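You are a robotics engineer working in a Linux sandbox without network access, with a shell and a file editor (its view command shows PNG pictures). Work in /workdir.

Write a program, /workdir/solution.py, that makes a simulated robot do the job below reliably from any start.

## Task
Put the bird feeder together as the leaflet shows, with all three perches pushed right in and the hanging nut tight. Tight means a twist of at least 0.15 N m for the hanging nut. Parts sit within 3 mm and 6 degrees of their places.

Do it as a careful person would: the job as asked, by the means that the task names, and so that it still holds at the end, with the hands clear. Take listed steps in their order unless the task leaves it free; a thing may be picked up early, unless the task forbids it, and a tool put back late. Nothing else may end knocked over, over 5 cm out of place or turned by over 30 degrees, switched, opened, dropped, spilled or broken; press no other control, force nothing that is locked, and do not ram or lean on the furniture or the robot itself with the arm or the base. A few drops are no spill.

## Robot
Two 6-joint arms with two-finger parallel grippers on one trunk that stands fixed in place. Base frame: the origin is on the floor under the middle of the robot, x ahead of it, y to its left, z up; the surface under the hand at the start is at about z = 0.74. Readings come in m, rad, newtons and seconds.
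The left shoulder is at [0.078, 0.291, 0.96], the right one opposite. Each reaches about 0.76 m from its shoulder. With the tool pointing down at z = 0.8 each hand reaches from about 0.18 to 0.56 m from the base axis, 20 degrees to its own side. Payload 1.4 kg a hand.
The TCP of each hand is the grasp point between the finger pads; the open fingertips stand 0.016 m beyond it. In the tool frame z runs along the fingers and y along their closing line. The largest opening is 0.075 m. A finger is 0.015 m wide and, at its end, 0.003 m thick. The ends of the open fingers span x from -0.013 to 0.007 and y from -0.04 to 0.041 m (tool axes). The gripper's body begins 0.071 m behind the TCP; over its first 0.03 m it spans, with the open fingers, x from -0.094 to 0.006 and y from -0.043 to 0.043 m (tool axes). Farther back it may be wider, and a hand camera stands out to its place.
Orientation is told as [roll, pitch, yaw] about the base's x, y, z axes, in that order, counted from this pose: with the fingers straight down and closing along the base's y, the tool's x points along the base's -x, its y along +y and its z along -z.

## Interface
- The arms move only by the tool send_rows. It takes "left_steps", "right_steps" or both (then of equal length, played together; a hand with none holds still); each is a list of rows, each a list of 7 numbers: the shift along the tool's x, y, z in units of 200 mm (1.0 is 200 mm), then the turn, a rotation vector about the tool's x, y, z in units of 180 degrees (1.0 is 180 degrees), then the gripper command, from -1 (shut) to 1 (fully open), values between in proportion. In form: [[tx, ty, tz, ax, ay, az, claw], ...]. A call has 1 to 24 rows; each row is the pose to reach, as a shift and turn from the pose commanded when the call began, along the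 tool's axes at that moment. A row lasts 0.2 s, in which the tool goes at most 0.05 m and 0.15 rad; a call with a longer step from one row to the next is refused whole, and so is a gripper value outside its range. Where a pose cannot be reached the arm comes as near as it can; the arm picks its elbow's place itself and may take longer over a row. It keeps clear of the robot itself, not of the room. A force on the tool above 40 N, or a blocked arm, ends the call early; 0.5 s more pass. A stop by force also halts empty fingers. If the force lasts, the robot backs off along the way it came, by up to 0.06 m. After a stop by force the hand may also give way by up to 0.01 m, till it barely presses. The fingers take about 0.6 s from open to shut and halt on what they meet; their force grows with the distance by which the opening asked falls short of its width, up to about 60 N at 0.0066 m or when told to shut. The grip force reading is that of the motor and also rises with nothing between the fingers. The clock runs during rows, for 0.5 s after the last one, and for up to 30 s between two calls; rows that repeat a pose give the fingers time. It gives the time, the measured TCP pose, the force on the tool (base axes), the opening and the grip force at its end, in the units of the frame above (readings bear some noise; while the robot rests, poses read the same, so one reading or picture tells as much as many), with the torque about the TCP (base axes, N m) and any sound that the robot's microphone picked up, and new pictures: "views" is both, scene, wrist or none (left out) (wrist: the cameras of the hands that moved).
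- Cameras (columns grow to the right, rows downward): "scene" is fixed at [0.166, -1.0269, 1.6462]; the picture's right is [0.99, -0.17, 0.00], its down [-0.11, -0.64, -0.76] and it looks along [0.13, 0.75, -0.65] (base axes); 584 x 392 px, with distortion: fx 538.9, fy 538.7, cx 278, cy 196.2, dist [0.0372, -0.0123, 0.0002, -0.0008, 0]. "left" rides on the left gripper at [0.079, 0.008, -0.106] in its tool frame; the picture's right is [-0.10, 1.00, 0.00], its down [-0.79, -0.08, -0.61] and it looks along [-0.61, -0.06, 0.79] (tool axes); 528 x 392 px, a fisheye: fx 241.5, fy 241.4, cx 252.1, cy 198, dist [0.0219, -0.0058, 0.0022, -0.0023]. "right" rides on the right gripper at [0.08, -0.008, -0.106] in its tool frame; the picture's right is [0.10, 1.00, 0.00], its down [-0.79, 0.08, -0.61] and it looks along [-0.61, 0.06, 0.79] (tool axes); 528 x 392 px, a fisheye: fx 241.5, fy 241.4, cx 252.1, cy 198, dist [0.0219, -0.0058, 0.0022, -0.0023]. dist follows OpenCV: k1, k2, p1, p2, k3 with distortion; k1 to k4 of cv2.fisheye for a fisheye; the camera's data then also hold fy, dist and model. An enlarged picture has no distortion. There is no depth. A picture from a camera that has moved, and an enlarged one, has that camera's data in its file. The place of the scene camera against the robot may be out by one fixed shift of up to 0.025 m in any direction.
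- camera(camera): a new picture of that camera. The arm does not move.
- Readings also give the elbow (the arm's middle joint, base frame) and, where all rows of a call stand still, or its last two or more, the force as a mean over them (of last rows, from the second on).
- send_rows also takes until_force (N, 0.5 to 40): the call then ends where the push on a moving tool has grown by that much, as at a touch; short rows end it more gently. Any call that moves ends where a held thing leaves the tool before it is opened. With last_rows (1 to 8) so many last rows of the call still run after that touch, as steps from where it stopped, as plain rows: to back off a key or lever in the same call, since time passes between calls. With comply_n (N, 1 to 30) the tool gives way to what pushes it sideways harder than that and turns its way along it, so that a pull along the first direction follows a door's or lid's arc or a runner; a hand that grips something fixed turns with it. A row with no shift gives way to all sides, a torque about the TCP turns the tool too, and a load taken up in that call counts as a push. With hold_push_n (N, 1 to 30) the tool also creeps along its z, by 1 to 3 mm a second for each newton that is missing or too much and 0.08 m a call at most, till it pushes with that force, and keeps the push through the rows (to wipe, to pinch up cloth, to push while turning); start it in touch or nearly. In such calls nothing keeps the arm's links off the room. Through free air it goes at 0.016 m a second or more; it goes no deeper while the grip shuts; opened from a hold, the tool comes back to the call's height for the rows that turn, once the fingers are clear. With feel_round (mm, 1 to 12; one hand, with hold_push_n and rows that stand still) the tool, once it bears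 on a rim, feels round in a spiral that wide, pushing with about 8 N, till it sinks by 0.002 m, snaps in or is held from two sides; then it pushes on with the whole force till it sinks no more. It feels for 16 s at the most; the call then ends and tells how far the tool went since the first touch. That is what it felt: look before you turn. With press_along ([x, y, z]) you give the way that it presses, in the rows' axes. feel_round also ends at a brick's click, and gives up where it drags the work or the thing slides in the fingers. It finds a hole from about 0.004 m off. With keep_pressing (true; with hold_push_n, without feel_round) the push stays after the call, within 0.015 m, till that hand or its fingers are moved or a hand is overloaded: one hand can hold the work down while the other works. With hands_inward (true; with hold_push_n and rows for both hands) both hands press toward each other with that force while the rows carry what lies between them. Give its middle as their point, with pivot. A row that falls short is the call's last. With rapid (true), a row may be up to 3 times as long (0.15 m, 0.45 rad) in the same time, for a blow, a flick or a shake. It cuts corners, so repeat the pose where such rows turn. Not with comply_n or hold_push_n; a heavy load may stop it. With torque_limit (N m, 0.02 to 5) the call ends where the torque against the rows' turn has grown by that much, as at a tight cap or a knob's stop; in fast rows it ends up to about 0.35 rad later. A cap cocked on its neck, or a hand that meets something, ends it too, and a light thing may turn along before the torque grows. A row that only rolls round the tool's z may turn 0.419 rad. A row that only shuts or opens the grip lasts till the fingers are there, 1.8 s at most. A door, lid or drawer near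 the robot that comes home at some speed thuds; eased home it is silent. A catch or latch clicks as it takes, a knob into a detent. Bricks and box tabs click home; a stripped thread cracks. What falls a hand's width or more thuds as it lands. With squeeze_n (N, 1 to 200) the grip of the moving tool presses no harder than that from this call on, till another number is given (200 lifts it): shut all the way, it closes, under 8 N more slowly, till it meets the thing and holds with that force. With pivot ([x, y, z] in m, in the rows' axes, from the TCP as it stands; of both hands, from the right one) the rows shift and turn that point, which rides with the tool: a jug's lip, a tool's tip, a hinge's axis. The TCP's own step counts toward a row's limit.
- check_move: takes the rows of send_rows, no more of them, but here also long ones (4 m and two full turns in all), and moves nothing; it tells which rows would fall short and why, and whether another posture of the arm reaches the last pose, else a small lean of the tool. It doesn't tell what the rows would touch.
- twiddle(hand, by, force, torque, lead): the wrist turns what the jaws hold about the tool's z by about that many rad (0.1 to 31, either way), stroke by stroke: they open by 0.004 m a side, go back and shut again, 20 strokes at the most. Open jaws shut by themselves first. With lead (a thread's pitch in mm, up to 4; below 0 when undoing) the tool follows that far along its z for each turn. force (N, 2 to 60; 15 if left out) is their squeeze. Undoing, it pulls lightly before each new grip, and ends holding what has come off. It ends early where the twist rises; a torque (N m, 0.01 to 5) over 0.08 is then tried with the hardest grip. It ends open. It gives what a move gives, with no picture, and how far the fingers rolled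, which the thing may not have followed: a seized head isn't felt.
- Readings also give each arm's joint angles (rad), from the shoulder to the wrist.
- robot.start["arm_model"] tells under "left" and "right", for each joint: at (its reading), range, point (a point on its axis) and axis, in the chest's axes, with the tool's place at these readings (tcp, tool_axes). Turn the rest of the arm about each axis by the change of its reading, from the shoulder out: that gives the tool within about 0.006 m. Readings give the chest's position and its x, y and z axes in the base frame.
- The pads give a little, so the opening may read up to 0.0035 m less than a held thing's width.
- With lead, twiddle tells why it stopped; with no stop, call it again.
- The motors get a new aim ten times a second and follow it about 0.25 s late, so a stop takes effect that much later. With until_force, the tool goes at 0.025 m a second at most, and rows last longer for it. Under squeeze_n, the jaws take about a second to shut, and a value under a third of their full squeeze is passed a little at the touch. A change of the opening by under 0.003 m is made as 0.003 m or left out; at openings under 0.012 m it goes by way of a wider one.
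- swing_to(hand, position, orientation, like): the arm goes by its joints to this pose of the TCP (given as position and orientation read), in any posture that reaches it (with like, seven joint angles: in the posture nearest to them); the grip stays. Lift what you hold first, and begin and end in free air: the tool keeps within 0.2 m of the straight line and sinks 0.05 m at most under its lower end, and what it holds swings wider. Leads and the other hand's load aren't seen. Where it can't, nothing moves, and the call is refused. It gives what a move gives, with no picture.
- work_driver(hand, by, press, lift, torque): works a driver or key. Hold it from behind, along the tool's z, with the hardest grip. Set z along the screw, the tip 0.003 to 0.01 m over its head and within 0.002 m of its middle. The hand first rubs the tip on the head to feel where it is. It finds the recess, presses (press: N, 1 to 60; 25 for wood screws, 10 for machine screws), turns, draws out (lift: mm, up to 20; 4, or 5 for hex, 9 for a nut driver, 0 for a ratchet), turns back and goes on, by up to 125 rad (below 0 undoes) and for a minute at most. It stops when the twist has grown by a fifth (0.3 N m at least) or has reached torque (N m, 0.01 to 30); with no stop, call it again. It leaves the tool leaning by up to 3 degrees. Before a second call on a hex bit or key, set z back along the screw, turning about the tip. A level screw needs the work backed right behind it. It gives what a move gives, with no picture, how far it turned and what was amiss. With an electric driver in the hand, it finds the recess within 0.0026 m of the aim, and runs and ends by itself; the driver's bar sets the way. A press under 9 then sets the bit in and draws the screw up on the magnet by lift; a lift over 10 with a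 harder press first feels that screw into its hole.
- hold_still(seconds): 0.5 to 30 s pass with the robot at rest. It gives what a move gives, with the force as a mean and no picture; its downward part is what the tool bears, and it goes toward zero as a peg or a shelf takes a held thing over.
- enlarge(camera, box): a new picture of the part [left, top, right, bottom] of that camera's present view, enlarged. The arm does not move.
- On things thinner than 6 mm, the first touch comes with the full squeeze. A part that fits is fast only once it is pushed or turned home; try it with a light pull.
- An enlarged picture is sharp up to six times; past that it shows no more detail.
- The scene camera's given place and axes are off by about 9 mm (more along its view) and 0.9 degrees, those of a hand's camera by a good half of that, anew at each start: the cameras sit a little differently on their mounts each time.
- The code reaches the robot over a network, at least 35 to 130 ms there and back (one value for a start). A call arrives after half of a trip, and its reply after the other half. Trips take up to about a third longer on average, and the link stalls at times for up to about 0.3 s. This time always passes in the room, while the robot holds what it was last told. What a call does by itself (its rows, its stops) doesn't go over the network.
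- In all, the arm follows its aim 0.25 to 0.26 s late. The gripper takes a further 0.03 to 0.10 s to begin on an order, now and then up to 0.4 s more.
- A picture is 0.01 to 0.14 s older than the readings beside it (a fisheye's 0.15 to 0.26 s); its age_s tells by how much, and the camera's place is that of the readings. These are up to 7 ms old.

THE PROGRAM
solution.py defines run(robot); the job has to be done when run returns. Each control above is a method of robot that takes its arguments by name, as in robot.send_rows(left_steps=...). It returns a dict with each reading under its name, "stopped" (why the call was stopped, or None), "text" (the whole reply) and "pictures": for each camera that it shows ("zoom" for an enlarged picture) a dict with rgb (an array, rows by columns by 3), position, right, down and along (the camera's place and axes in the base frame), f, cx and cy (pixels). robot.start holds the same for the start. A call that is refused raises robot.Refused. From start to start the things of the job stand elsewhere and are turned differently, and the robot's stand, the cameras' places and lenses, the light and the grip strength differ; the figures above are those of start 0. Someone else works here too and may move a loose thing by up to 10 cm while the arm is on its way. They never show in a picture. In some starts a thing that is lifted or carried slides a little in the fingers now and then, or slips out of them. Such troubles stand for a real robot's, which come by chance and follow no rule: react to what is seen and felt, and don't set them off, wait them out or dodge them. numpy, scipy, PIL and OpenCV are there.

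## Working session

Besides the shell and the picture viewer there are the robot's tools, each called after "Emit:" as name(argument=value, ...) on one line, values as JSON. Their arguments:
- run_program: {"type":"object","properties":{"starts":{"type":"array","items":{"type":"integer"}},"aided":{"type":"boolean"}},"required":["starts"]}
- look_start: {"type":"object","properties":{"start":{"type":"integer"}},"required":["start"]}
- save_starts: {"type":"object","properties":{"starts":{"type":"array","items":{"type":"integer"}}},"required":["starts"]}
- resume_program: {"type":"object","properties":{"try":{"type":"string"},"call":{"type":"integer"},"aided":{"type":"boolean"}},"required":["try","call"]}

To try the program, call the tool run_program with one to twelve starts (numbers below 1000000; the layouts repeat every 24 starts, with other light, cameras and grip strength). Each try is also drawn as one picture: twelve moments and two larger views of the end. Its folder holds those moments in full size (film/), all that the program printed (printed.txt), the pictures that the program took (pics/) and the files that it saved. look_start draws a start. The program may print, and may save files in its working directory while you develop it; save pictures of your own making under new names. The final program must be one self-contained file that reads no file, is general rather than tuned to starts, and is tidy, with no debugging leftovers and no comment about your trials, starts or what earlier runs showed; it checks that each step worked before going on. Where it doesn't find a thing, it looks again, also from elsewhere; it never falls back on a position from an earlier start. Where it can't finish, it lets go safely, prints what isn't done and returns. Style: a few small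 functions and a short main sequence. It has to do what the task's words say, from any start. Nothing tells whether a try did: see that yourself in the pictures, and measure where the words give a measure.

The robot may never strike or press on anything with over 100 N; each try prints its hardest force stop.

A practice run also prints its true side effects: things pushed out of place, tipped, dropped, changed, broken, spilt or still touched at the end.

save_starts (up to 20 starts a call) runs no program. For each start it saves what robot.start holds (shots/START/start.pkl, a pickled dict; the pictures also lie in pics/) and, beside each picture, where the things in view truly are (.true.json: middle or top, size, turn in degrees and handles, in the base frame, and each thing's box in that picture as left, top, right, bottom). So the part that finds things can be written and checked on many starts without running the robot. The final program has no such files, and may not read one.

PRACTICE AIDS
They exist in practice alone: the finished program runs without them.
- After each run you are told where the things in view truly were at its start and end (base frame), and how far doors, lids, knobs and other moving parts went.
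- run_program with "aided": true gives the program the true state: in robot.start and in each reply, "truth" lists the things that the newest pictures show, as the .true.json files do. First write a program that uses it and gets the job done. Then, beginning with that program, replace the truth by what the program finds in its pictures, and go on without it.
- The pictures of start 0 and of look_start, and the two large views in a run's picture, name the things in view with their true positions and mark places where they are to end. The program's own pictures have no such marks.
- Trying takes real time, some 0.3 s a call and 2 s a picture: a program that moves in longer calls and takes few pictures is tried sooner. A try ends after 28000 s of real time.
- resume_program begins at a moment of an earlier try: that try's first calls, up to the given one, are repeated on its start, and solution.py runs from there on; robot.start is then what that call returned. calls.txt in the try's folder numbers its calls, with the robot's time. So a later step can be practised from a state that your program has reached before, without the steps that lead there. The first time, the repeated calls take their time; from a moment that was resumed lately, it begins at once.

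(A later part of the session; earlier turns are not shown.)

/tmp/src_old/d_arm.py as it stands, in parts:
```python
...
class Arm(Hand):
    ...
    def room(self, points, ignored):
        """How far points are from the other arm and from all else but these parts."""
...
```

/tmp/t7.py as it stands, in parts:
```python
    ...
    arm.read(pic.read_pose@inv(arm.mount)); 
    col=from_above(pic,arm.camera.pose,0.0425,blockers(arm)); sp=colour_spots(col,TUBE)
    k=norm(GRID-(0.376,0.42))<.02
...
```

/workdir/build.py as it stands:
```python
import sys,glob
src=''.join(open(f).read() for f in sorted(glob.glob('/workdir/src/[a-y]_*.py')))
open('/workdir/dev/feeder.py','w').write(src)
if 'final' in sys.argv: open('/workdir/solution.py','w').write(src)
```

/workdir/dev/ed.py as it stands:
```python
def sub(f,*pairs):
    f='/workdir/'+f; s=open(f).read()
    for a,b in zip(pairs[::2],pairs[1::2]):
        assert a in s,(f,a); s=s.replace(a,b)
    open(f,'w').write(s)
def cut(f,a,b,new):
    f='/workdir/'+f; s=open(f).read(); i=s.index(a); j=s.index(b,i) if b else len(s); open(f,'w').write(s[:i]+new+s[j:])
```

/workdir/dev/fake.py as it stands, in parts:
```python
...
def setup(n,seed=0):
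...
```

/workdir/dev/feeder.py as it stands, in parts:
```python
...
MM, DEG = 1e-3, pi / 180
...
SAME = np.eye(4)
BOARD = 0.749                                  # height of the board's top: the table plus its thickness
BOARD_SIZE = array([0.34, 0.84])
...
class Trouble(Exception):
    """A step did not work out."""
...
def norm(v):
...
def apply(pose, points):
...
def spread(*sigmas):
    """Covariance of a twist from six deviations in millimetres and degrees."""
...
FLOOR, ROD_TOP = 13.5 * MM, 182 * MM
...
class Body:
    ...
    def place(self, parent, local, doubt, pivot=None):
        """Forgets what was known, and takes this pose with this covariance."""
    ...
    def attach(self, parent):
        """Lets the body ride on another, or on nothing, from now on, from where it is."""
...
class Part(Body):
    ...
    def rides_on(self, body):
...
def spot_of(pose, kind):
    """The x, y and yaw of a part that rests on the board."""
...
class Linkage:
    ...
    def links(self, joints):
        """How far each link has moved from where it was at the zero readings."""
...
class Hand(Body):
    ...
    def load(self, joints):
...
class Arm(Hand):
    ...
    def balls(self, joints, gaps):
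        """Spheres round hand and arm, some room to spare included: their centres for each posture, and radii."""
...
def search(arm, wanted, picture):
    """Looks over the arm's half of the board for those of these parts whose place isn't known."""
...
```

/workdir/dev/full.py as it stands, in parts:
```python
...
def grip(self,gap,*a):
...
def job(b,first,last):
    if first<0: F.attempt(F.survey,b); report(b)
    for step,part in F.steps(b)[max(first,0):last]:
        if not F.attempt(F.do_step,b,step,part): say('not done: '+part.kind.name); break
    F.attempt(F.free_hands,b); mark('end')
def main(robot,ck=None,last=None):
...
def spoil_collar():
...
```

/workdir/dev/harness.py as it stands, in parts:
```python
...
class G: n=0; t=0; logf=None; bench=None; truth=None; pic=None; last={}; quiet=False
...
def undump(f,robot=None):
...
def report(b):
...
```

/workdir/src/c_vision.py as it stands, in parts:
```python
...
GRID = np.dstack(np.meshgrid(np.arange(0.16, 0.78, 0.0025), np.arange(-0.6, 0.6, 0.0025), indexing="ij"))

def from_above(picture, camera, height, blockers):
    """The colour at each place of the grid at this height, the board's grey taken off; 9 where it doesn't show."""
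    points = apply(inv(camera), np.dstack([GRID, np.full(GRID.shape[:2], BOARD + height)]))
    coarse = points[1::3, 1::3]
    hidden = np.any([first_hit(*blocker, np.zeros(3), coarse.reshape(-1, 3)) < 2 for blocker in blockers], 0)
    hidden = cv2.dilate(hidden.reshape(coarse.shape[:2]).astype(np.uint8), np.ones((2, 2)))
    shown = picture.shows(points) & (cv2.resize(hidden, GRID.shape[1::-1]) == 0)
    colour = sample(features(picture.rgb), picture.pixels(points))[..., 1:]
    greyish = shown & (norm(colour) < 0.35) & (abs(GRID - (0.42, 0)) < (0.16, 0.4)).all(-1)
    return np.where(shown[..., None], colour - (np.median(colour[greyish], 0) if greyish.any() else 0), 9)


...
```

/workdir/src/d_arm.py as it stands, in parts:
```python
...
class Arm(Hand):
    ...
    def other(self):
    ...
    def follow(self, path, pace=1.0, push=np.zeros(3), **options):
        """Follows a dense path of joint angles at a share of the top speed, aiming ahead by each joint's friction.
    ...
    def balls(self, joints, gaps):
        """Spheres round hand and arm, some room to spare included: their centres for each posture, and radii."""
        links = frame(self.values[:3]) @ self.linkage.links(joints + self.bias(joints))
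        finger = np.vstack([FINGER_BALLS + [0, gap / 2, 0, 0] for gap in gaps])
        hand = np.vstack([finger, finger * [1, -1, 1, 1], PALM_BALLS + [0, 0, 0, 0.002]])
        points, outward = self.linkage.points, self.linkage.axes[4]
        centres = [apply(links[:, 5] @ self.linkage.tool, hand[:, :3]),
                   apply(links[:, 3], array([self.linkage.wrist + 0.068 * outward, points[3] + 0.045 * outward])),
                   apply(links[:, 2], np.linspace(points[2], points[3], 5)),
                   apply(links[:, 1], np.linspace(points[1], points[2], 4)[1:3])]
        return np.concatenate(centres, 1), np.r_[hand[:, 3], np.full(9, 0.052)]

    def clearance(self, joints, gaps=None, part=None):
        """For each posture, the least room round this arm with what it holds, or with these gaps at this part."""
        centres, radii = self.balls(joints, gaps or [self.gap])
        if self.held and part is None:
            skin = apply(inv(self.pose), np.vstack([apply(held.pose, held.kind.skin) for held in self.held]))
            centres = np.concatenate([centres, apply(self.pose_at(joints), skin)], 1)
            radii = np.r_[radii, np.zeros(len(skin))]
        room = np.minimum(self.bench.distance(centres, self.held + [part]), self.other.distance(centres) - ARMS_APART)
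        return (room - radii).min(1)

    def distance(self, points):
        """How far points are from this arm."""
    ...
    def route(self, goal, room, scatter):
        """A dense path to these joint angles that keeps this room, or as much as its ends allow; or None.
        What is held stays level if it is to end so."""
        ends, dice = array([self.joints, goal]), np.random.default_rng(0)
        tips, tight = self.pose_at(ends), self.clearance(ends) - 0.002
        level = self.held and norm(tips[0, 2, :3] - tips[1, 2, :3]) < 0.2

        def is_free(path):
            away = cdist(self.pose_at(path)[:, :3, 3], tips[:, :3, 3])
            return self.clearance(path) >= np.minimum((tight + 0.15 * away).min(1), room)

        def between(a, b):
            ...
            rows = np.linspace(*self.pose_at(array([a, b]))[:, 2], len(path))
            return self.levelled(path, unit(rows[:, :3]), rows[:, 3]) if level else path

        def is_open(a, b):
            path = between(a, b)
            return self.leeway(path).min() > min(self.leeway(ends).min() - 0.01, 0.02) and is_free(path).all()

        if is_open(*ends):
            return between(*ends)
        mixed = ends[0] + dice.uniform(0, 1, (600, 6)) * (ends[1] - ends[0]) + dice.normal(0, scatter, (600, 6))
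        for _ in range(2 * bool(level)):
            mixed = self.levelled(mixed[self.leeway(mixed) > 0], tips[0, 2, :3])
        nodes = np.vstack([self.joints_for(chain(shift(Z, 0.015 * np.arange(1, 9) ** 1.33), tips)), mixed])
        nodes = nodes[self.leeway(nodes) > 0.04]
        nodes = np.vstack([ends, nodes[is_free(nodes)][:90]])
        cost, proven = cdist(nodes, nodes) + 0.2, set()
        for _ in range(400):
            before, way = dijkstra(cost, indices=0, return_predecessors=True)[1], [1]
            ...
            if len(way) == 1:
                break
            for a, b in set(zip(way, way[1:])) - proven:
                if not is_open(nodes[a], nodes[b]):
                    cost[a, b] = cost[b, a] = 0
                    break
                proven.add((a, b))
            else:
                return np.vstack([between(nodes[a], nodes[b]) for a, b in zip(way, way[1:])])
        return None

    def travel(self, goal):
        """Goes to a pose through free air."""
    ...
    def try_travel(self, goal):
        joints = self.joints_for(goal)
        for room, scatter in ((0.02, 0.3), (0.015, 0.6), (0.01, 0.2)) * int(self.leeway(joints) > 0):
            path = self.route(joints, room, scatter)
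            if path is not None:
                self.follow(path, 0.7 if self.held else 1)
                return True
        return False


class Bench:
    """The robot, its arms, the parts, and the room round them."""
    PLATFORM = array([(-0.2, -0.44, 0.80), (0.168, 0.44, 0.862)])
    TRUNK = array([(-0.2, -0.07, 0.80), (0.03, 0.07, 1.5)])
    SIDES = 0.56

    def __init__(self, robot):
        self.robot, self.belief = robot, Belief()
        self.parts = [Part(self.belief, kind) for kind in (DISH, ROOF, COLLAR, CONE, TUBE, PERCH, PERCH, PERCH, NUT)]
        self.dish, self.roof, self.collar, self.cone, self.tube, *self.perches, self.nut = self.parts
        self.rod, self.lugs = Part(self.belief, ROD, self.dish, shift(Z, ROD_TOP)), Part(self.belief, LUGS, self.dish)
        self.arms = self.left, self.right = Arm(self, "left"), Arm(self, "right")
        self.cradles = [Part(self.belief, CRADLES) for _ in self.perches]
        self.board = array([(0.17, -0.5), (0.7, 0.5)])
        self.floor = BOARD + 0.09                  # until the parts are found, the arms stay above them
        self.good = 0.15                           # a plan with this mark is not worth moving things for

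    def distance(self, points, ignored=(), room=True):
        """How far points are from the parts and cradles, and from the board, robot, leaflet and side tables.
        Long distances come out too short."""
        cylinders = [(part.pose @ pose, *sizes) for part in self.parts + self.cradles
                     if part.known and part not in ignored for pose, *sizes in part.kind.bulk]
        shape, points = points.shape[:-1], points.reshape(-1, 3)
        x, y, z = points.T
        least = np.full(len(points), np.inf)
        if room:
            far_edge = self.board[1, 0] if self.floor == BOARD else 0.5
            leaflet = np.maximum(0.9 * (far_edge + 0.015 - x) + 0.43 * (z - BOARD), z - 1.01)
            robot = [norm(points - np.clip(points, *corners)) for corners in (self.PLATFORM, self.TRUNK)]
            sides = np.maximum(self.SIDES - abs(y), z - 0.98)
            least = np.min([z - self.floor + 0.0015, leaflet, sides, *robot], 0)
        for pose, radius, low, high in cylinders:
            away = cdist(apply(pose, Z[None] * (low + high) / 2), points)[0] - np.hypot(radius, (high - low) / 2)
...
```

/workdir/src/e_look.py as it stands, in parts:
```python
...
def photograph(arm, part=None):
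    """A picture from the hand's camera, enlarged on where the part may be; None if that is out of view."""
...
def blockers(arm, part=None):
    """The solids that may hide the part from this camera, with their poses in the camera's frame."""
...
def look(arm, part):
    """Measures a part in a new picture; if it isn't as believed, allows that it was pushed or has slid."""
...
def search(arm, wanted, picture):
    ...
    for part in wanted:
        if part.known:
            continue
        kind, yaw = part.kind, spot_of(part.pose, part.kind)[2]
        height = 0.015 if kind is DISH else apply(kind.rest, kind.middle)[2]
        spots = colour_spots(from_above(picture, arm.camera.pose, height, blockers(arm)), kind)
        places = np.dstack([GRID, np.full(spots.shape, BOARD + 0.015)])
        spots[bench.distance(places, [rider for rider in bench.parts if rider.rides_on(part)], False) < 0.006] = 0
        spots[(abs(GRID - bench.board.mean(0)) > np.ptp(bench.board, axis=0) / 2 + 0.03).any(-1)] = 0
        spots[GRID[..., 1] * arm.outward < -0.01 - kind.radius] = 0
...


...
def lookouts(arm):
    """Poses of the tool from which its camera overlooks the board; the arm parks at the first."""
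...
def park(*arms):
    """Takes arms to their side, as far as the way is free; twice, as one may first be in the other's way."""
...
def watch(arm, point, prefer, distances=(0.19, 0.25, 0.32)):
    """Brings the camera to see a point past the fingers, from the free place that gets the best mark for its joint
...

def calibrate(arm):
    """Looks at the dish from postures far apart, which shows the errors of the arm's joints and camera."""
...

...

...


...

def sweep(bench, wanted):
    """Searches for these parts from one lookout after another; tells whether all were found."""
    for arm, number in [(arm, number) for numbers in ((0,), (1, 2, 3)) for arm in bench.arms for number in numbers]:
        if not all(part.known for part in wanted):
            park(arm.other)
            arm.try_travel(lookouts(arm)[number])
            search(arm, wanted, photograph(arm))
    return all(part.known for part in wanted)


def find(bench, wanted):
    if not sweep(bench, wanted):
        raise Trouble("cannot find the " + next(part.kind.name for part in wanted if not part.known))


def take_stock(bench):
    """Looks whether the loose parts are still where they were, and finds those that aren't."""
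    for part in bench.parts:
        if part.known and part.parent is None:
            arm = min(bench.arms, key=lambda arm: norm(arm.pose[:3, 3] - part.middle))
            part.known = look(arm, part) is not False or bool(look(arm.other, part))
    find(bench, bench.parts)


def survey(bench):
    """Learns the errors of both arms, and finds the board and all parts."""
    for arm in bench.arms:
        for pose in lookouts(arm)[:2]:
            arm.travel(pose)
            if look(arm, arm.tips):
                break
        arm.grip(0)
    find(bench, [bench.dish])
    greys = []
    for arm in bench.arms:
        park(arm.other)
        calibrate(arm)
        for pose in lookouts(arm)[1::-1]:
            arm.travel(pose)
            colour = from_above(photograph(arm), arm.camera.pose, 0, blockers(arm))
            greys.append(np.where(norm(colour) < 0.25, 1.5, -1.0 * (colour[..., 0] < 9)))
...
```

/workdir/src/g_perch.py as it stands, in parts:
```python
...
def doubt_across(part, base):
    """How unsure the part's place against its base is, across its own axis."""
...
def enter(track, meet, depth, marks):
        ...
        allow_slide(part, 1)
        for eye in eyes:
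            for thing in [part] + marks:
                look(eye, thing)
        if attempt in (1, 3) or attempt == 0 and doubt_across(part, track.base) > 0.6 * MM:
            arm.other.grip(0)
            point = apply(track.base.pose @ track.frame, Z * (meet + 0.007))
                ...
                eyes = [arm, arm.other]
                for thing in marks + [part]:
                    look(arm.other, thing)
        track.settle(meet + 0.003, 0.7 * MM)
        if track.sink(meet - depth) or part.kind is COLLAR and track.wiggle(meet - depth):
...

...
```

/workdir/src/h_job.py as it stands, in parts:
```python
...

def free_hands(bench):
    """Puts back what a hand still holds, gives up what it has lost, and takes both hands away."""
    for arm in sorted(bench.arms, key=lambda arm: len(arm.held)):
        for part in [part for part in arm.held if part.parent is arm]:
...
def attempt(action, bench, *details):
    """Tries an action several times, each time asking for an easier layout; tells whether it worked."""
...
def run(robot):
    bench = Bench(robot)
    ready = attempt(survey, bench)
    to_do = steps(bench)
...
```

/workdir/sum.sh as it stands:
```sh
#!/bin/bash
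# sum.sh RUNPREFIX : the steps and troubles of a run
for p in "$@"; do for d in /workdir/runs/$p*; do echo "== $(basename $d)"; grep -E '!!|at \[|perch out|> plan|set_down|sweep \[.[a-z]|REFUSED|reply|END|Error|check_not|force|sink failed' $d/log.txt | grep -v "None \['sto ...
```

```bash
cd /workdir; cat > /tmp/t9.py <<'E'
import sys; sys.path.insert(0,'/workdir/dev')
from harness import *
import re,collections
out=pickle.load(open('runs/060_start7/selfcol.pkl','rb')); b=undump('runs/060_start7/ck_end.pkl')[0]
for a in b.arms: a.values[:]=0
bad=[];good=[]
for s,p,t in out:
    m=re.search(r"\(row (\d+): the arm would meet the robot's body",t)
    if m: k=int(m.group(1))-1; bad.append((s,p[k])); good+=[(s,q) for q in p[max(0,k-3):k]]
    elif 'every' in t: good+=[(s,q) for q in p[8::3]]
    else: print(t[:200])
for n in (15,24,178): bad.append(('left',undump(f'runs/059_start64/m/{n:04d}.pkl')[0].left.joints))
for n in (13,16,19): bad.append(('left',undump(f'runs/058_start40/m/{n:04d}.pkl')[0].left.joints))
bad.append(('right',undump(f'runs/058_start40/m/0042.pkl')[0].right.joints))
def feats(s,q):
    a=getattr(b,s); c,r=a.balls(q[None],[0.075]); c=c[0]; c=c*[1,a.outward,1]; hand=slice(0,-7); L=a.linkage.links(q)
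    sh,el=apply(L[1],a.linkage.points[1:3])*[1,a.outward,1]
    up=np.linspace(sh,el,12); base=np.linspace((.06,.3,.86),(.06,.3,.96),6)
    f=[]
    for pts,sel in ((up,hand),(base,hand),(np.linspace((0,0,.86),(0,0,1.6),40),slice(None)),(np.linspace((.06,-.3,.86),(.06,-.3,.96),6),slice(None)),(np.linspace(c[-7],c[-3],10)[:7],slice(0,-9))):
        d=cdist(c[sel],pts).min(1)-r[sel]; f.append((round(d.min()*1e3),int(d.argmin())))
    return f,c
for s,q in bad:
    f,c=feats(s,q); print(s[0],q.round(2),f,c[f[2][1]].round(2))
Fg=array([[x[0] for x in feats(s,q)[0]] for s,q in good]); print(np.sort(Fg,0)[[0,1,3,10,30,100]])
E
python3 /tmp/t9.py | cut -c1-170 | head -70
```

```text
left hand would fall short: row 23, 24 (row 23: joint 4 at its end (1 is at the shoulder); short by 0.02 m and 3.979 rad; another posture of the arm reaches the last pose
left hand would fall short: row 22, 23, 24 (row 22: joint 6 at its end (1 is at the shoulder); short by 0.007 m and 1.902 rad; another posture of the arm reaches the last
left hand would fall short: row 23 (row 23: joint 4 at its end (1 is at the shoulder); short by 0.025 m and 5.201 rad; another posture of the arm reaches the last pose)
left hand would fall short: row 24 (row 24: joint 6 at its end (1 is at the shoulder); short by 0.004 m and 1.78 rad; another posture of the arm reaches the last pose)
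right hand would fall short: row 22, 23, 24 (row 22: joint 6 at its end (1 is at the shoulder); short by 0.009 m and 2.059 rad; no clear posture reaches the last pose fro
l [ 0.42 -0.52  2.45  1.32  1.56  1.66] [(37, 11), (56, 11), (156, 43), (412, 43), (69, 38)] [0.13 0.13 1.03]
l [1.73 0.05 2.03 0.57 2.7  1.34] [(233, 45), (294, 13), (-35, 45), (199, 23), (101, 38)] [ 0.01 -0.01  1.18]
l [ 0.39 -0.23  2.51  1.26  2.18  1.43] [(43, 13), (59, 13), (201, 43), (471, 43), (72, 38)] [0.12 0.19 0.94]
l [ 0.2  -0.46  2.36  1.15  1.01 -0.16] [(25, 43), (57, 43), (217, 15), (462, 14), (78, 38)] [0.15 0.16 0.96]
l [1.68 0.39 1.59 1.34 2.53 1.5 ] [(217, 38), (284, 13), (-23, 49), (165, 44), (67, 38)] [ 0.03 -0.01  1.17]
l [ 0.42 -0.59  2.42  1.01  0.88 -0.  ] [(34, 43), (57, 43), (166, 15), (413, 14), (85, 38)] [0.13 0.11 0.98]
l [ 0.35 -0.68  2.32  1.43  1.76 -0.49] [(37, 19), (56, 19), (250, 49), (517, 24), (62, 38)] [0.1  0.29 1.2 ]
l [ 1.97 -0.89  2.71  0.95  2.17 -0.3 ] [(34, 43), (42, 43), (103, 44), (404, 10), (87, 38)] [-0.    0.16  1.08]
l [-0.95 -0.64  2.35  1.24  1.07 -0.29] [(20, 43), (54, 43), (137, 46), (486, 46), (73, 38)] [-0.02  0.19  1.17]
l [-0.97 -0.43  2.34  1.37  1.15 -0.23] [(14, 43), (75, 43), (175, 46), (528, 52), (66, 38)] [0.01 0.23 1.2 ]
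l [ 0.05 -0.8   2.44  0.95  1.16 -0.07] [(24, 43), (38, 43), (251, 48), (506, 15), (87, 38)] [0.02 0.3  1.17]
l [-0.99 -0.6   2.42  1.38  1.16 -0.47] [(16, 43), (57, 43), (141, 46), (491, 46), (65, 38)] [-0.01  0.19  1.18]
l [ 1.73 -0.22  2.02  1.27  2.06 -1.23] [(161, 26), (185, 26), (-29, 44), (310, 10), (72, 38)] [0.01 0.02 1.15]
l [-1.46 -0.72  2.6   1.06  1.12  0.51] [(48, 13), (67, 13), (101, 46), (437, 46), (82, 38)] [0.04 0.15 1.16]
l [ 0.84 -0.78  2.48  1.33  2.15 -0.36] [(37, 27), (52, 27), (194, 44), (462, 44), (68, 38)] [0.17 0.18 1.11]
l [-0.81 -0.85  2.37  1.42  1.8   1.66] [(42, 9), (59, 9), (129, 46), (464, 46), (63, 38)] [-0.06  0.17  1.13]
l [ 1.73  0.14  2.09  1.2   2.02 -0.44] [(107, 43), (165, 43), (-29, 50), (234, 44), (75, 38)] [0.01 0.02 1.12]
l [ 0.27 -0.91  2.56  0.61  2.11  0.13] [(36, 43), (55, 43), (254, 49), (556, 38), (100, 38)] [0.06 0.3  1.15]
r [1.76 0.71 1.32 1.18 2.81 2.  ] [(156, 45), (322, 44), (-40, 48), (85, 13), (76, 38)] [ 0.   -0.01  1.13]
r [-0.19 -0.9   2.37  1.08  0.55 -0.49] [(33, 43), (45, 43), (231, 52), (479, 1), (81, 38)] [-0.06  0.28  1.07]
r [ 1.75 -0.01  1.72  1.27  2.16 -0.21] [(124, 43), (210, 43), (-16, 38), (286, 24), (72, 38)] [0.01 0.02 1.17]
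r [ 0.32 -0.2   2.46  1.2   1.76  1.27] [(45, 27), (62, 15), (179, 43), (439, 43), (75, 38)] [0.13 0.16 0.98]
r [ 0.41 -0.82  2.37  1.34  1.52 -0.98] [(42, 9), (59, 9), (222, 10), (497, 10), (68, 38)] [0.12 0.2  1.03]
r [1.52 0.13 1.83 0.96 2.02 1.4 ] [(158, 45), (237, 44), (4, 43), (203, 13), (87, 38)] [-0.02 -0.03  1.01]
r [-0.15 -0.95  2.6   0.65  1.59 -0.18] [(25, 43), (43, 43), (236, 52), (544, 51), (99, 38)] [-0.06  0.28  1.06]
r [ 0.07 -0.42  2.42  1.27  1.8  -0.68] [(45, 9), (64, 9), (252, 52), (554, 10), (71, 38)] [0.01 0.3  1.12]
r [ 1.   -0.77  2.41  1.15  2.    0.51] [(31, 43), (45, 43), (195, 38), (453, 10), (78, 38)] [0.12 0.21 1.12]
r [ 0.   -0.7   2.57  1.15  1.03  0.72] [(34, 44), (61, 27), (187, 43), (466, 1), (78, 38)] [0.07 0.2  1.06]
r [-1.33 -0.36  2.45  0.91  0.76 -0.11] [(31, 43), (50, 43), (182, 46), (532, 52), (89, 38)] [0.04 0.23 1.21]
r [-1.26 -0.31  2.4   1.4   1.25  1.75] [(42, 24), (61, 24), (194, 46), (540, 52), (64, 38)] [0.04 0.24 1.21]
r [ 0.67 -0.34  2.64  1.12  2.13 -1.43] [(21, 44), (50, 10), (221, 50), (482, 50), (79, 38)] [0.18 0.2  1.09]
r [-2.02 -0.78  2.49  1.34  0.85  0.22] [(42, 43), (58, 27), (148, 46), (442, 46), (68, 38)] [0.13 0.15 1.15]
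r [-0.45 -0.29  2.35  1.23  2.2   0.53] [(27, 43), (53, 43), (224, 46), (552, 51), (73, 38)] [0.01 0.28 1.21]
r [-0.69 -0.33  2.37  1.25  1.35  0.07] [(21, 43), (71, 43), (207, 46), (549, 51), (72, 38)] [0.01 0.26 1.21]
r [ 0.2  -0.64  2.42  0.91  1.15 -0.08] [(32, 43), (49, 43), (247, 13), (482, 1), (89, 38)] [0.19 0.18 1.03]
r [-0.19 -0.74  2.61  0.65  1.17  0.32] [(45, 43), (57, 43), (232, 52), (531, 43), (99, 38)] [-0.04  0.28  1.09]
r [-1.08 -0.4   2.44  1.39  1.37  1.16] [(33, 22), (52, 22), (176, 46), (529, 52), (65, 38)] [0.02 0.23 1.2 ]
l [ 1.58 -0.92  2.59  1.27  2.04 -0.58] [(20, 27), (34, 27), (117, 44), (426, 44), (72, 38)] [0.06 0.16 1.1 ]
l [ 1.41 -0.82  2.55  1.11  1.93 -0.23] [(25, 43), (46, 43), (110, 44), (410, 44), (80, 38)] [0.09 0.14 1.11]
l [ 1.22 -0.97  2.69  0.79  2.43  0.8 ] [(47, 43), (63, 43), (141, 44), (433, 44), (94, 38)] [0.11 0.16 1.11]
l [ 1.98 -0.48  2.56  1.26  2.16 -1.43] [(32, 24), (50, 24), (72, 44), (386, 44), (72, 38)] [-0.02  0.12  1.04]
l [ 1.76 -0.4   2.52  0.83  2.12 -0.12] [(33, 43), (48, 43), (16, 44), (332, 44), (92, 38)] [0.02 0.07 1.07]
l [ 1.73 -0.41  2.46  0.87  2.1  -0.05] [(34, 43), (51, 43), (14, 44), (332, 44), (90, 38)] [0.02 0.06 1.08]
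r [ 1.66  0.74  1.22  1.35  2.17 -0.4 ] [(145, 44), (309, 43), (-14, 48), (110, 24), (67, 38)] [ 0.03 -0.02  1.14]
[[  0  16 -25  96  59]
 [ 19  34 -24 101  59]
 [ 21  40 -13 108  59]
 [ 26  49  -5 137  60]
 [ 35  59  23 166  61]
 [ 50  73  86 221  63]]
```

```bash
cd /workdir; cat > /tmp/e3.py <<'E'
import sys; sys.path.insert(0,'dev')
from ed import *
sub('src/c_vision.py','def from_above(picture, camera, height, blockers):','def from_above(picture, camera, height, blockers, board):',
'''    greyish = shown & (norm(colour) < 0.35) & (abs(GRID - (0.42, 0)) < (0.16, 0.4)).all(-1)
    return np.where(shown[..., None], colour - (np.median(colour[greyish], 0) if greyish.any() else 0), 9)
''','''    for reach in (0.6, 0.3, 0.15):
        greyish = shown & (norm(colour) < reach) & (abs(GRID - board.mean(0)) < BOARD_SIZE / 2).all(-1)
        colour = colour - (np.median(colour[greyish], 0) if greyish.any() else 0)
    return np.where(shown[..., None], colour, 9)
''')
sub('src/d_arm.py','''        centres = [apply(links[:, 5] @ self.linkage.tool, hand[:, :3]),
                   apply(links[:, 3], array([self.linkage.wrist + 0.068 * outward, points[3] + 0.045 * outward])),
                   apply(links[:, 2], np.linspace(points[2], points[3], 5)),
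                   apply(links[:, 1], np.linspace(points[1], points[2], 4)[1:3])]
        return np.concatenate(centres, 1), np.r_[hand[:, 3], np.full(9, 0.052)]
''','''        centres = [apply(links[:, 1], np.linspace(points[1], points[2], 4)[1:3]),
                   apply(links[:, 2], np.linspace(points[2], points[3], 5)),
                   apply(links[:, 3], array([self.linkage.wrist + 0.068 * outward, points[3] + 0.045 * outward])),
                   apply(links[:, 5] @ self.linkage.tool, hand[:, :3])]
        return np.concatenate(centres, 1), np.r_[np.full(9, 0.052), hand[:, 3]]
''','''        return (room - radii).min(1)
''','''        upper_arm, offsets = centres[:, 1:2] - centres[:, :1], centres[:, 7:] - centres[:, :1]
        shares = np.clip((offsets * upper_arm).sum(-1) / norm(upper_arm) ** 2, -1, 2)
        room[:, 7:] = np.minimum(room[:, 7:], norm(offsets - shares[..., None] * upper_arm) - 0.044)
        return (room - radii).min(1)
''','''        """A dense path to these joint angles that keeps this room, or as much as its ends allow; or None.
''','''        """The legs of a way to these joint angles that keeps this room, or as much as its ends allow; or None.
''','''            return between(*ends)
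''','''            return [between(*ends)]
''','''return np.vstack([between(nodes[a], nodes[b]) for a, b in zip(way, way[1:])])''','''return [between(nodes[a], nodes[b]) for a, b in zip(way, way[1:])]''',
'''            path = self.route(joints, room, scatter)
            if path is not None:
                self.follow(path, 0.7 if self.held else 1)
                return True
''','''            if legs := self.route(joints, room, scatter):
                for leg in legs:
                    self.follow(leg, 0.7 if self.held else 1)
                return True
''','TRUNK = array([(-0.2, -0.07, 0.80), (0.03, 0.07, 1.5)])','POST = array([(-0.025, -0.025, 0.8), (0.025, 0.025, 1.6)])','self.PLATFORM, self.TRUNK','self.PLATFORM, self.POST',
'self.floor = BOARD + 0.09                  # until the parts are found, the arms stay above them','self.floor = BOARD + ROD_TOP               # until the arms are calibrated, they stay above all parts',
'''        """How far points are from the parts and cradles, and from the board, robot, leaflet and side tables.
        Long distances come out too short."""''','''        """How far points are from the parts and cradles where they were last seen, and from the board, robot,
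        leaflet and side tables. Long distances come out too short."""''','if part.known and part not in ignored for pose','if part not in ignored for pose')
sub('src/e_look.py','''        kind, yaw = part.kind, spot_of(part.pose, part.kind)[2]
''','''        kind, yaw, last_seen = part.kind, spot_of(part.pose, part.kind)[2], (part.parent, part.local)
''','height, blockers(arm)), kind)','height, blockers(arm), bench.board), kind)',
'''        spots[bench.distance(places, [rider for rider in bench.parts if rider.rides_on(part)], False) < 0.006] = 0
''','''        missing = [other for other in bench.parts if other.rides_on(part) or not other.known]
        spots[bench.distance(places, missing + bench.cradles, False) < 0.006] = 0
''','''            if part.known:
                break


def aim_along''','''            if part.known:
                break
            part.parent, part.local = last_seen


def aim_along''')
cut('src/e_look.py','def calibrate(arm):',None,'''def sweep(bench, wanted):
    """Searches for these parts from where the hands are, then from the lookouts; tells whether all were found."""
    views = [(arm, None) for arm in bench.arms] + [(arm, pose) for arm in bench.arms for pose in lookouts(arm)[::-1]]
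    for arm, pose in views:
        if all(part.known for part in wanted):
            break
        if pose is not None:
            park(arm.other)
            arm.try_travel(pose)
        search(arm, wanted, photograph(arm))
    return all(part.known for part in wanted)


def take_stock(bench, parts):
    """Looks whether those of these parts that are loose are still where they were, and finds those that aren't."""
    for part in parts:
        if part.known and part.parent is None:
            arm = min(bench.arms, key=lambda arm: norm(arm.pose[:3, 3] - part.middle))
            seen = look(arm, part)
            part.known = seen or {True: True, False: False, None: seen is None}[look(arm.other, part)]
    if not sweep(bench, parts):
        raise Trouble("cannot find the " + next(part.kind.name for part in parts if not part.known))


def calibrate(arm):
    """Looks at the dish from postures far apart, which shows the errors of the arm's joints and camera."""
    dish, visited = arm.bench.dish, [arm.joints]

    def novelty(joints, ways, distances):
        return cdist(joints, visited).min(1) - 0.25 * norm(joints - arm.joints) - 3 * distances - 9 * (ways[:, 2] < 0.6)

    for _ in range(6):
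        if watch(arm, dish.pose[:3, 3] + 0.02 * Z, novelty, (0.3, 0.34, 0.38)):
            visited.append(arm.joints)
            if look(arm, dish) is False:
                take_stock(arm.bench, [dish])


def outline_board(bench, greys):
    """Puts the board where these maps from above are grey, with other colours round it."""
    size = (BOARD_SIZE / 0.0025).astype(int)
    kernel = np.pad(np.ones(size), 12, constant_values=-2)
    score = cv2.filter2D(np.sign(np.sum(greys, 0)).astype(np.float32), -1, kernel, borderType=cv2.BORDER_CONSTANT)
    bench.board = GRID.reshape(-1, 2)[score.argmax()] + np.outer((-0.5, 0.5), BOARD_SIZE)


def survey(bench):
    """Learns the errors of both arms, and finds the board."""
    for arm in bench.arms:
        for pose in lookouts(arm)[:2] * (arm.claw == 1):
            arm.travel(pose)
            if look(arm, arm.tips):
                break
        arm.grip(0)
    take_stock(bench, [bench.dish])
    greys = []
    for arm in bench.arms:
        park(arm.other)
        calibrate(arm)
        for pose in lookouts(arm)[1::-1]:
            arm.travel(pose)
            colour = from_above(photograph(arm), arm.camera.pose, 0, blockers(arm), bench.board)
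            greys.append(np.where(norm(colour) < 0.25, 1.5, -1.0 * (colour[..., 0] < 9)))
    outline_board(bench, greys)


def find_parts(bench):
    """Finds all parts, and notes the cradles in which the perches lie."""
    take_stock(bench, bench.parts)
    bench.floor = BOARD
    bench.perches.sort(key=lambda perch: norm(perch.middle - bench.dish.middle))
    for perch, cradles in zip(bench.perches, bench.cradles):
        cradles.place(perch, SAME, spread(0.1, 0.1, 0.1, 0.1, 0.1, 0.1))
        cradles.attach(None)
''')
sub('src/g_perch.py','''        for eye in eyes:
            for thing in [part] + marks:
                look(eye, thing)
        if attempt in (1, 3) or attempt == 0 and doubt_across(part, track.base) > 0.6 * MM:
''','''        seen = []
        for eye in eyes:
            look(eye, part)
            seen += [look(eye, mark) for mark in marks]
        if attempt in (1, 3) or attempt == 0 and (doubt_across(part, track.base) > 0.6 * MM or not any(seen)):
''','''                for thing in marks + [part]:
                    look(arm.other, thing)
''','''                seen += [look(arm.other, mark) for mark in marks]
                look(arm.other, part)
        if False in seen and not any(seen):
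            raise Trouble("cannot see the feeder")
''')
sub('src/h_job.py','''    free_hands(bench)
    take_stock(bench)
''','''    if any(arm.held for arm in bench.arms):
        take_stock(bench, [bench.dish])
    free_hands(bench)
    take_stock(bench, bench.parts)
''','ready = attempt(survey, bench)','ready = attempt(survey, bench) and attempt(find_parts, bench)')
sub('dev/full.py','F.attempt(F.survey,b); report(b)','F.attempt(F.survey,b); F.attempt(F.find_parts,b); report(b)')
E
python3 /tmp/e3.py; python3 build.py; grep -n "find(" src/*.py; sed -i 's/0.0425,blockers(arm))/0.0425,blockers(arm),b.board)/' /tmp/t7.py; python3 /tmp/t7.py | head -12
```

```text
[[ 0.15 -0.34]
 [ 0.49  0.5 ]]
[[ 0.15 -0.35]
 [ 0.49  0.49]]
/000_left.json [0.28 0.18 1.02] max 0.42 [0.37 0.39] near 0.40 [ 0.24 -0.03]
/010_left.json [0.29 0.33 1.  ] max 0.60 [0.39 0.41] near 0.60 [ 0.19 -0.02]
/038_left.json [0.38 0.22 1.04] max 0.05 [0.41 0.44] near 0.02 [9. 9.]
/040_left.json [0.3  0.33 1.  ] max 0.61 [0.39 0.41] near 0.61 [ 0.18 -0.02]
/073_left.json [0.3  0.33 1.  ] max 0.59 [0.39 0.41] near 0.59 [ 0.18 -0.02]
/096_left.json [0.38 0.22 1.04] max 0.15 [0.41 0.44] near 0.11 [9. 9.]
/098_left.json [0.45 0.33 1.  ] max 0.14 [0.4  0.44] near 0.11 [9. 9.]
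/101_left.json [0.3  0.12 1.  ] max 0.44 [0.38 0.39] near 0.43 [ 0.25 -0.03]
```

```bash
cd /workdir; cat > /tmp/e4.py <<'E'
import sys; sys.path.insert(0,'dev')
from ed import *
sub('src/e_look.py','''            seen = look(arm, part)
            part.known = seen or {True: True, False: False, None: seen is None}[look(arm.other, part)]
''','''            riders = [rider for rider in (bench.roof, bench.collar) if rider.parent is part]
            part.known = look(arm, part) is not False or any(
                look(eye, thing) for eye, thing in [(arm.other, part)] + [(arm, rider) for rider in riders])
''')
E
python3 /tmp/e4.py; python3 build.py; for r in 054 057; do grep -A1 MARK runs/$r*/log.txt | grep see | cut -c1-70; grep ' see ' runs/$r*/log.txt | awk '{k=$5; n[k]++; if($6=="NO" && $8>0)b[k]++; if($6=="ok")s[k]+=$8} END{for(k in n)printf "%s %d/%d NO  ",k,b[k],n[k]; print ""}'; done; cat > /tmp/t10.py <<'E'
import sys; sys.path.insert(0,'/workdir/dev')
from fake import *
for n in (16,7,15,13):
    b=setup(n); b.floor=BOARD+ROD_TOP; b.board=array([(0.17,-.5),(.7,.5)]); t=time.time()
    for arm in b.arms: arm.travel(lookouts(arm)[0]); arm.grip(0)
    for arm in b.arms:
        F.park(arm.other); seen=[]; F.look=lambda a,p:seen.append((a.joints,a.pose[:3,3])) or True
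        F.calibrate(arm); print(n,arm.side,len(seen),'range',np.ptp([s[0] for s in seen],axis=0),'z',[round(s[1][2],2) for s in seen])
        for pose in lookouts(arm)[1::-1]: arm.travel(pose)
    print(G.n,'calls',round(time.time()-t))
E
python3 /tmp/t10.py | sed 's/np.float64//g'
```

```text
 196  281.1 see R dish ok agree 0.77 chi 0.7 size 191 [ 0.1 -0.8 -0.9 
 268  382.4 see R dish ok agree 0.74 chi 0.8 size 108 [ 1.  -1.3 -0.6 
 442  635.8 see L dish ok agree 0.90 chi 0.7 size 200 [-0.2 -0.5  0.  
 492  709.3 see L dish ok agree 0.87 chi 0.9 size 200 [ 0.5  0.6 -0.3 
 541  778.4 see L dish ok agree 0.93 chi 2.1 size 199 [-0.   1.8 -0.6 
 599  859.2 see L dish ok agree 0.90 chi 0.8 size 200 [-1.4  0.1 -0.1 
rod 1/8 NO  dish 1/41 NO  nut 0/19 NO  perch 0/34 NO  tube 0/12 NO  roof 0/102 NO  collar 0/28 NO  
  59  124.8 see R dish ok agree 0.71 chi 13.4 size 200 [-3.  -4.4 -5.2
 123  218.9 see R dish ok agree 0.72 chi 7.7 size 200 [-2.7 -3.1 -2.2 
 201  336.9 see L dish ok agree 0.80 chi 4.7 size 200 [-0.4  4.1 -0.3 
 246  390.4 see L dish ok agree 0.79 chi 2.7 size 200 [-2.1  1.4  0.9 
 313  475.0 see L dish ok agree 0.78 chi 6.4 size 200 [-0.4  4.9 -0.7 
 391  593.5 see L dish ok agree 0.77 chi 4.5 size 200 [-1.3  3.2 -1.  
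 438  657.5 see L dish ok agree 0.75 chi 3.0 size 200 [ 0.3  2.7 -0.7 
 509  770.6 see L dish ok agree 0.86 chi 1.8 size 200 [-2.   0.3 -0.1 
 577  860.9 see L dish ok agree 0.90 chi 1.1 size 200 [-0.3  0.6  0.8 
 710 1165.2 see L dish ok agree 0.82 chi 11.2 size 200 [ -1.2   3.9   
 725 1187.0 see L dish ok agree 0.90 chi 2.1 size 200 [-1.5  1.4  0.2 
 739 1209.5 see L dish ok agree 0.90 chi 1.8 size 200 [-1.5  1.9  0.6 
rod 1/9 NO  dish 1/78 NO  nut 2/23 NO  fingertips 0/2 NO  perch 1/41 NO  tube 0/14 NO  cone 0/7 NO  roof 0/31 NO  collar 0/37 NO  
16 left 6 range [1.58 0.88 1.04 1.47 0.88 3.89] z [(0.97), (0.98), (0.97), (0.99), (0.98), (0.98)]
16 right 6 range [0.92 1.24 1.61 1.34 1.49 3.88] z [(0.99), (0.99), (0.99), (0.99), (0.98), (0.98)]
29 calls 3
7 left 6 range [0.74 0.97 1.48 1.32 1.59 3.69] z [(0.97), (0.97), (0.97), (0.97), (0.98), (0.99)]
7 right 6 range [0.86 0.63 1.12 1.36 1.17 3.96] z [(0.97), (0.98), (0.97), (0.99), (0.97), (0.97)]
28 calls 2
15 left 6 range [1.41 1.68 1.92 1.51 1.28 3.82] z [(0.97), (0.98), (0.98), (1.0), (1.0), (0.98)]
15 right 6 range [0.49 0.97 1.7  1.66 1.46 3.75] z [(0.97), (0.99), (1.0), (0.99), (0.98), (0.97)]
31 calls 2
13 left 6 range [0.45 0.4  0.82 1.38 1.74 3.73] z [(0.97), (0.99), (0.98), (0.97), (0.98), (1.02)]
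13 right 6 range [1.1  0.6  1.15 1.31 1.27 3.91] z [(0.99), (0.98), (0.99), (0.97), (0.98), (0.97)]
33 calls 3
```

```bash
cd /workdir; cat > solution.py <<'E'
import sys; sys.path.insert(0,'/workdir/dev')
import full
def run(robot):
    full.spoil_collar()
    full.main(robot)
E
(OMP_NUM_THREADS=1 nice -n 15 python3 dev/fake.py $(seq 0 23) > /tmp/fake_all.txt 2>&1 &)
```

```text
(no output)
```

Emit:
run_program(starts=[64], aided=true)

```text
start 64: the program ran to its end; ended at 1277 s after 875 calls; force stops 0; side effects: none; picture: runs/061_start64/film.png
truly, at the start (base frame, m): feeder dish middle [0.252, 0.068, 0.84], turned -42.0 degrees; seed cone middle [0.244, 0.321, 0.762], turned 158.0 degrees; port collar middle [0.449, 0.221, 0.778], turned 99.0 degrees; perch middle [0.263, -0.094, 0.763], turned -90.0 degrees; perch middle [0.263, -0.154, 0.763], turned -90.0 degrees; perch middle [0.262, -0.214, 0.763], turned -90.0 degrees; seed tube middle [0.381, 0.42, 0.791], turned -155.0 degrees; feeder roof middle [0.447, -0.11, 0.765], turned 99.0 degrees; hanging nut middle [0.294, -0.253, 0.758], turned -88.0 degrees; bird feeder parts board middle [0.333, 0.076, 0.751], turned -90.0 degrees; bird feeder leaflet middle [0.645, 0.135, 0.873], turned -96.0 degrees
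truly, at the end (base frame, m): feeder dish middle [0.386, 0.076, 0.84], turned -173.0 degrees; port collar middle [0.379, 0.071, 0.792], turned -53.0 degrees; perch middle [0.377, 0.143, 0.785], turned -169.0 degrees; perch middle [0.331, 0.036, 0.784], turned -55.0 degrees; perch middle [0.262, -0.214, 0.763], turned -90.0 degrees; seed tube middle [0.381, 0.42, 0.791], turned -155.0 degrees; feeder roof middle [0.389, -0.106, 0.765], turned 95.0 degrees; hanging nut middle [0.294, -0.252, 0.758], turned -88.0 degrees; sponge middle [0.485, -0.605, 0.896]; bird feeder parts board middle [0.333, 0.076, 0.751], turned -90.0 degrees; coffee bean beaker middle [0.34, -0.7, 0.92], turned 90.0 degrees; bird feeder leaflet middle [0.645, 0.135, 0.873], turned -96.0 degrees
396 trouble: the perch does not go in
530 trouble: the perch does not go in
646 trouble: the perch does not go in
738 trouble: no free way for the left arm
766 trouble: no free way for the left arm
796 trouble: no free way for the left arm
827 trouble: no free way for the left arm
857 trouble: no free way for the left arm
858 not done: perch
```

```bash
cd /workdir; N=90 W=150 ./sum.sh 061; cat /tmp/fake_all.txt | cut -c1-260
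```

```text
== 061_start64
6  > sweep ['dish']
56  > sweep ['roof', 'collar', 'cone', 'tube', 'perch', 'perch', 'perch', 'nut']
84  > plan cone left 0.41 0s
125  > plan collar left 0.66 0s
156  sink failed
159  sink failed
175  sink failed
178  force l [1.0, 8.1, 14.5] [-0.03, 0.25, -0.15]
178  sink failed
191  sink failed
224  > set_down right dish [0.39 0.06]
237  > plan perch left 0.23 144s
285  perch out 0.1
294  > plan perch right 0.22 0s
325  sink failed
350  sink failed
364  sink failed
383  sink failed
396  sink failed
396  !! trouble: the perch does not go in
396  at [('attempt', 1753), ('do_step', 1746), ('fit_perch', 1548), ('enter', 1516)]
399  > set_down right perch [ 0.29 -0.15]
424  > set_down right perch [ 0.24 -0. ]
435  > plan perch left 0.29 134s
469  sink failed
488  sink failed
500  sink failed
517  sink failed
530  sink failed
530  !! trouble: the perch does not go in
530  at [('attempt', 1753), ('do_step', 1746), ('fit_perch', 1548), ('enter', 1516)]
533  > set_down left perch [ 0.24 -0. ]
554  > sweep ['roof']
556  > plan perch right 0.41 0s
580  sink failed
597  sink failed
612  sink failed
630  sink failed
646  sink failed
646  !! trouble: the perch does not go in
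646  at [('attempt', 1753), ('do_step', 1746), ('fit_perch', 1548), ('enter', 1516)]
648  > set_down right perch [ 0.24 -0. ]
663  > plan perch right 0.43 0s
690  sink failed
718  perch out -0.1
738  > set_down left dish [0.22 0.02]
738  !! trouble: no free way for the left arm
738  at [('attempt', 1753), ('do_step', 1746), ('fit_perch', 1541), ('prepare', 1465), ('arrange', 1458), ('set_down', 1419), ('travel', 930)]
738  > set_down left dish [0.39 0.06]
766  > set_down left dish [0.22 0.02]
766  !! trouble: no free way for the left arm
766  at [('attempt', 1753), ('do_step', 1746), ('fit_perch', 1541), ('prepare', 1465), ('arrange', 1458), ('set_down', 1419), ('travel', 930)]
766  > set_down left dish [0.39 0.06]
796  > set_down left dish [0.22 0.02]
796  !! trouble: no free way for the left arm
796  at [('attempt', 1753), ('do_step', 1746), ('fit_perch', 1541), ('prepare', 1465), ('arrange', 1458), ('set_down', 1419), ('travel', 930)]
796  > set_down left dish [0.4 0.07]
827  > set_down left dish [0.22 0.02]
827  !! trouble: no free way for the left arm
827  at [('attempt', 1753), ('do_step', 1746), ('fit_perch', 1541), ('prepare', 1465), ('arrange', 1458), ('set_down', 1419), ('travel', 930)]
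827  > set_down left dish [0.39 0.07]
857  > set_down left dish [0.22 0.02]
857  !! trouble: no free way for the left arm
857  at [('attempt', 1753), ('do_step', 1746), ('fit_perch', 1541), ('prepare', 1465), ('arrange', 1458), ('set_down', 1419), ('travel', 930)]
858  !! not done: perch
858  > set_down left dish [0.38 0.07]
875  END 2439s {'send_rows': (517, 1629), 'enlarge': (342, 366), 'camera': (16, 56)} cpu 397
 875 1277.3    truth [('dish', 0.0, 0, 0), ('cone', 0.0, 13, 0), ('coll', 8.6, 13, 0), ('perc', 67.6, 25, 94), ('perc', 68.0, 26, 94)]
Traceback (most recent call last):
  File "/workdir/dev/fake.py", line 62, in <module>
    for n in sys.argv[1:]: job(int(n)%24,int(n)//24)
                           ~~~^^^^^^^^^^^^^^^^^^^^^^
  File "/workdir/dev/fake.py", line 54, in job
    F.free_hands(b); notes.extend(['turn:%.2f'%F.plan_turning(b)[0]] if step is F.tighten else []); dump(b,f'/tmp/fk_{n}.pkl'); getattr(F,step.__name__)(b,part); break
                                                                                                                                ~~~~~~~~~~~~~~~~~~~~~~~~^^^^^^^^
  File "/workdir/dev/feeder.py", line 1630, in stack
    find_lugs(arm)
    ~~~~~~~~~^^^^^
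  File "/workdir/dev/feeder.py", line 1409, in find_lugs
    if look_over(arm, [dish]) and (picture := photograph(arm, lugs)):
                                              ~~~~~~~~~~^^^^^^^^^^^
  File "/workdir/dev/feeder.py", line 1009, in photograph
    data = arm.bench.robot.enlarge(camera=arm.side, box=corners)["pictures"]["zoom"]
           ^^^^^^^^^^^^^^^^^^^^^^^
  File "/workdir/dev/harness.py", line 17, in __getattr__
    f=getattr(s._r,name)
AttributeError: 'Fake' object has no attribute 'enlarge'
```

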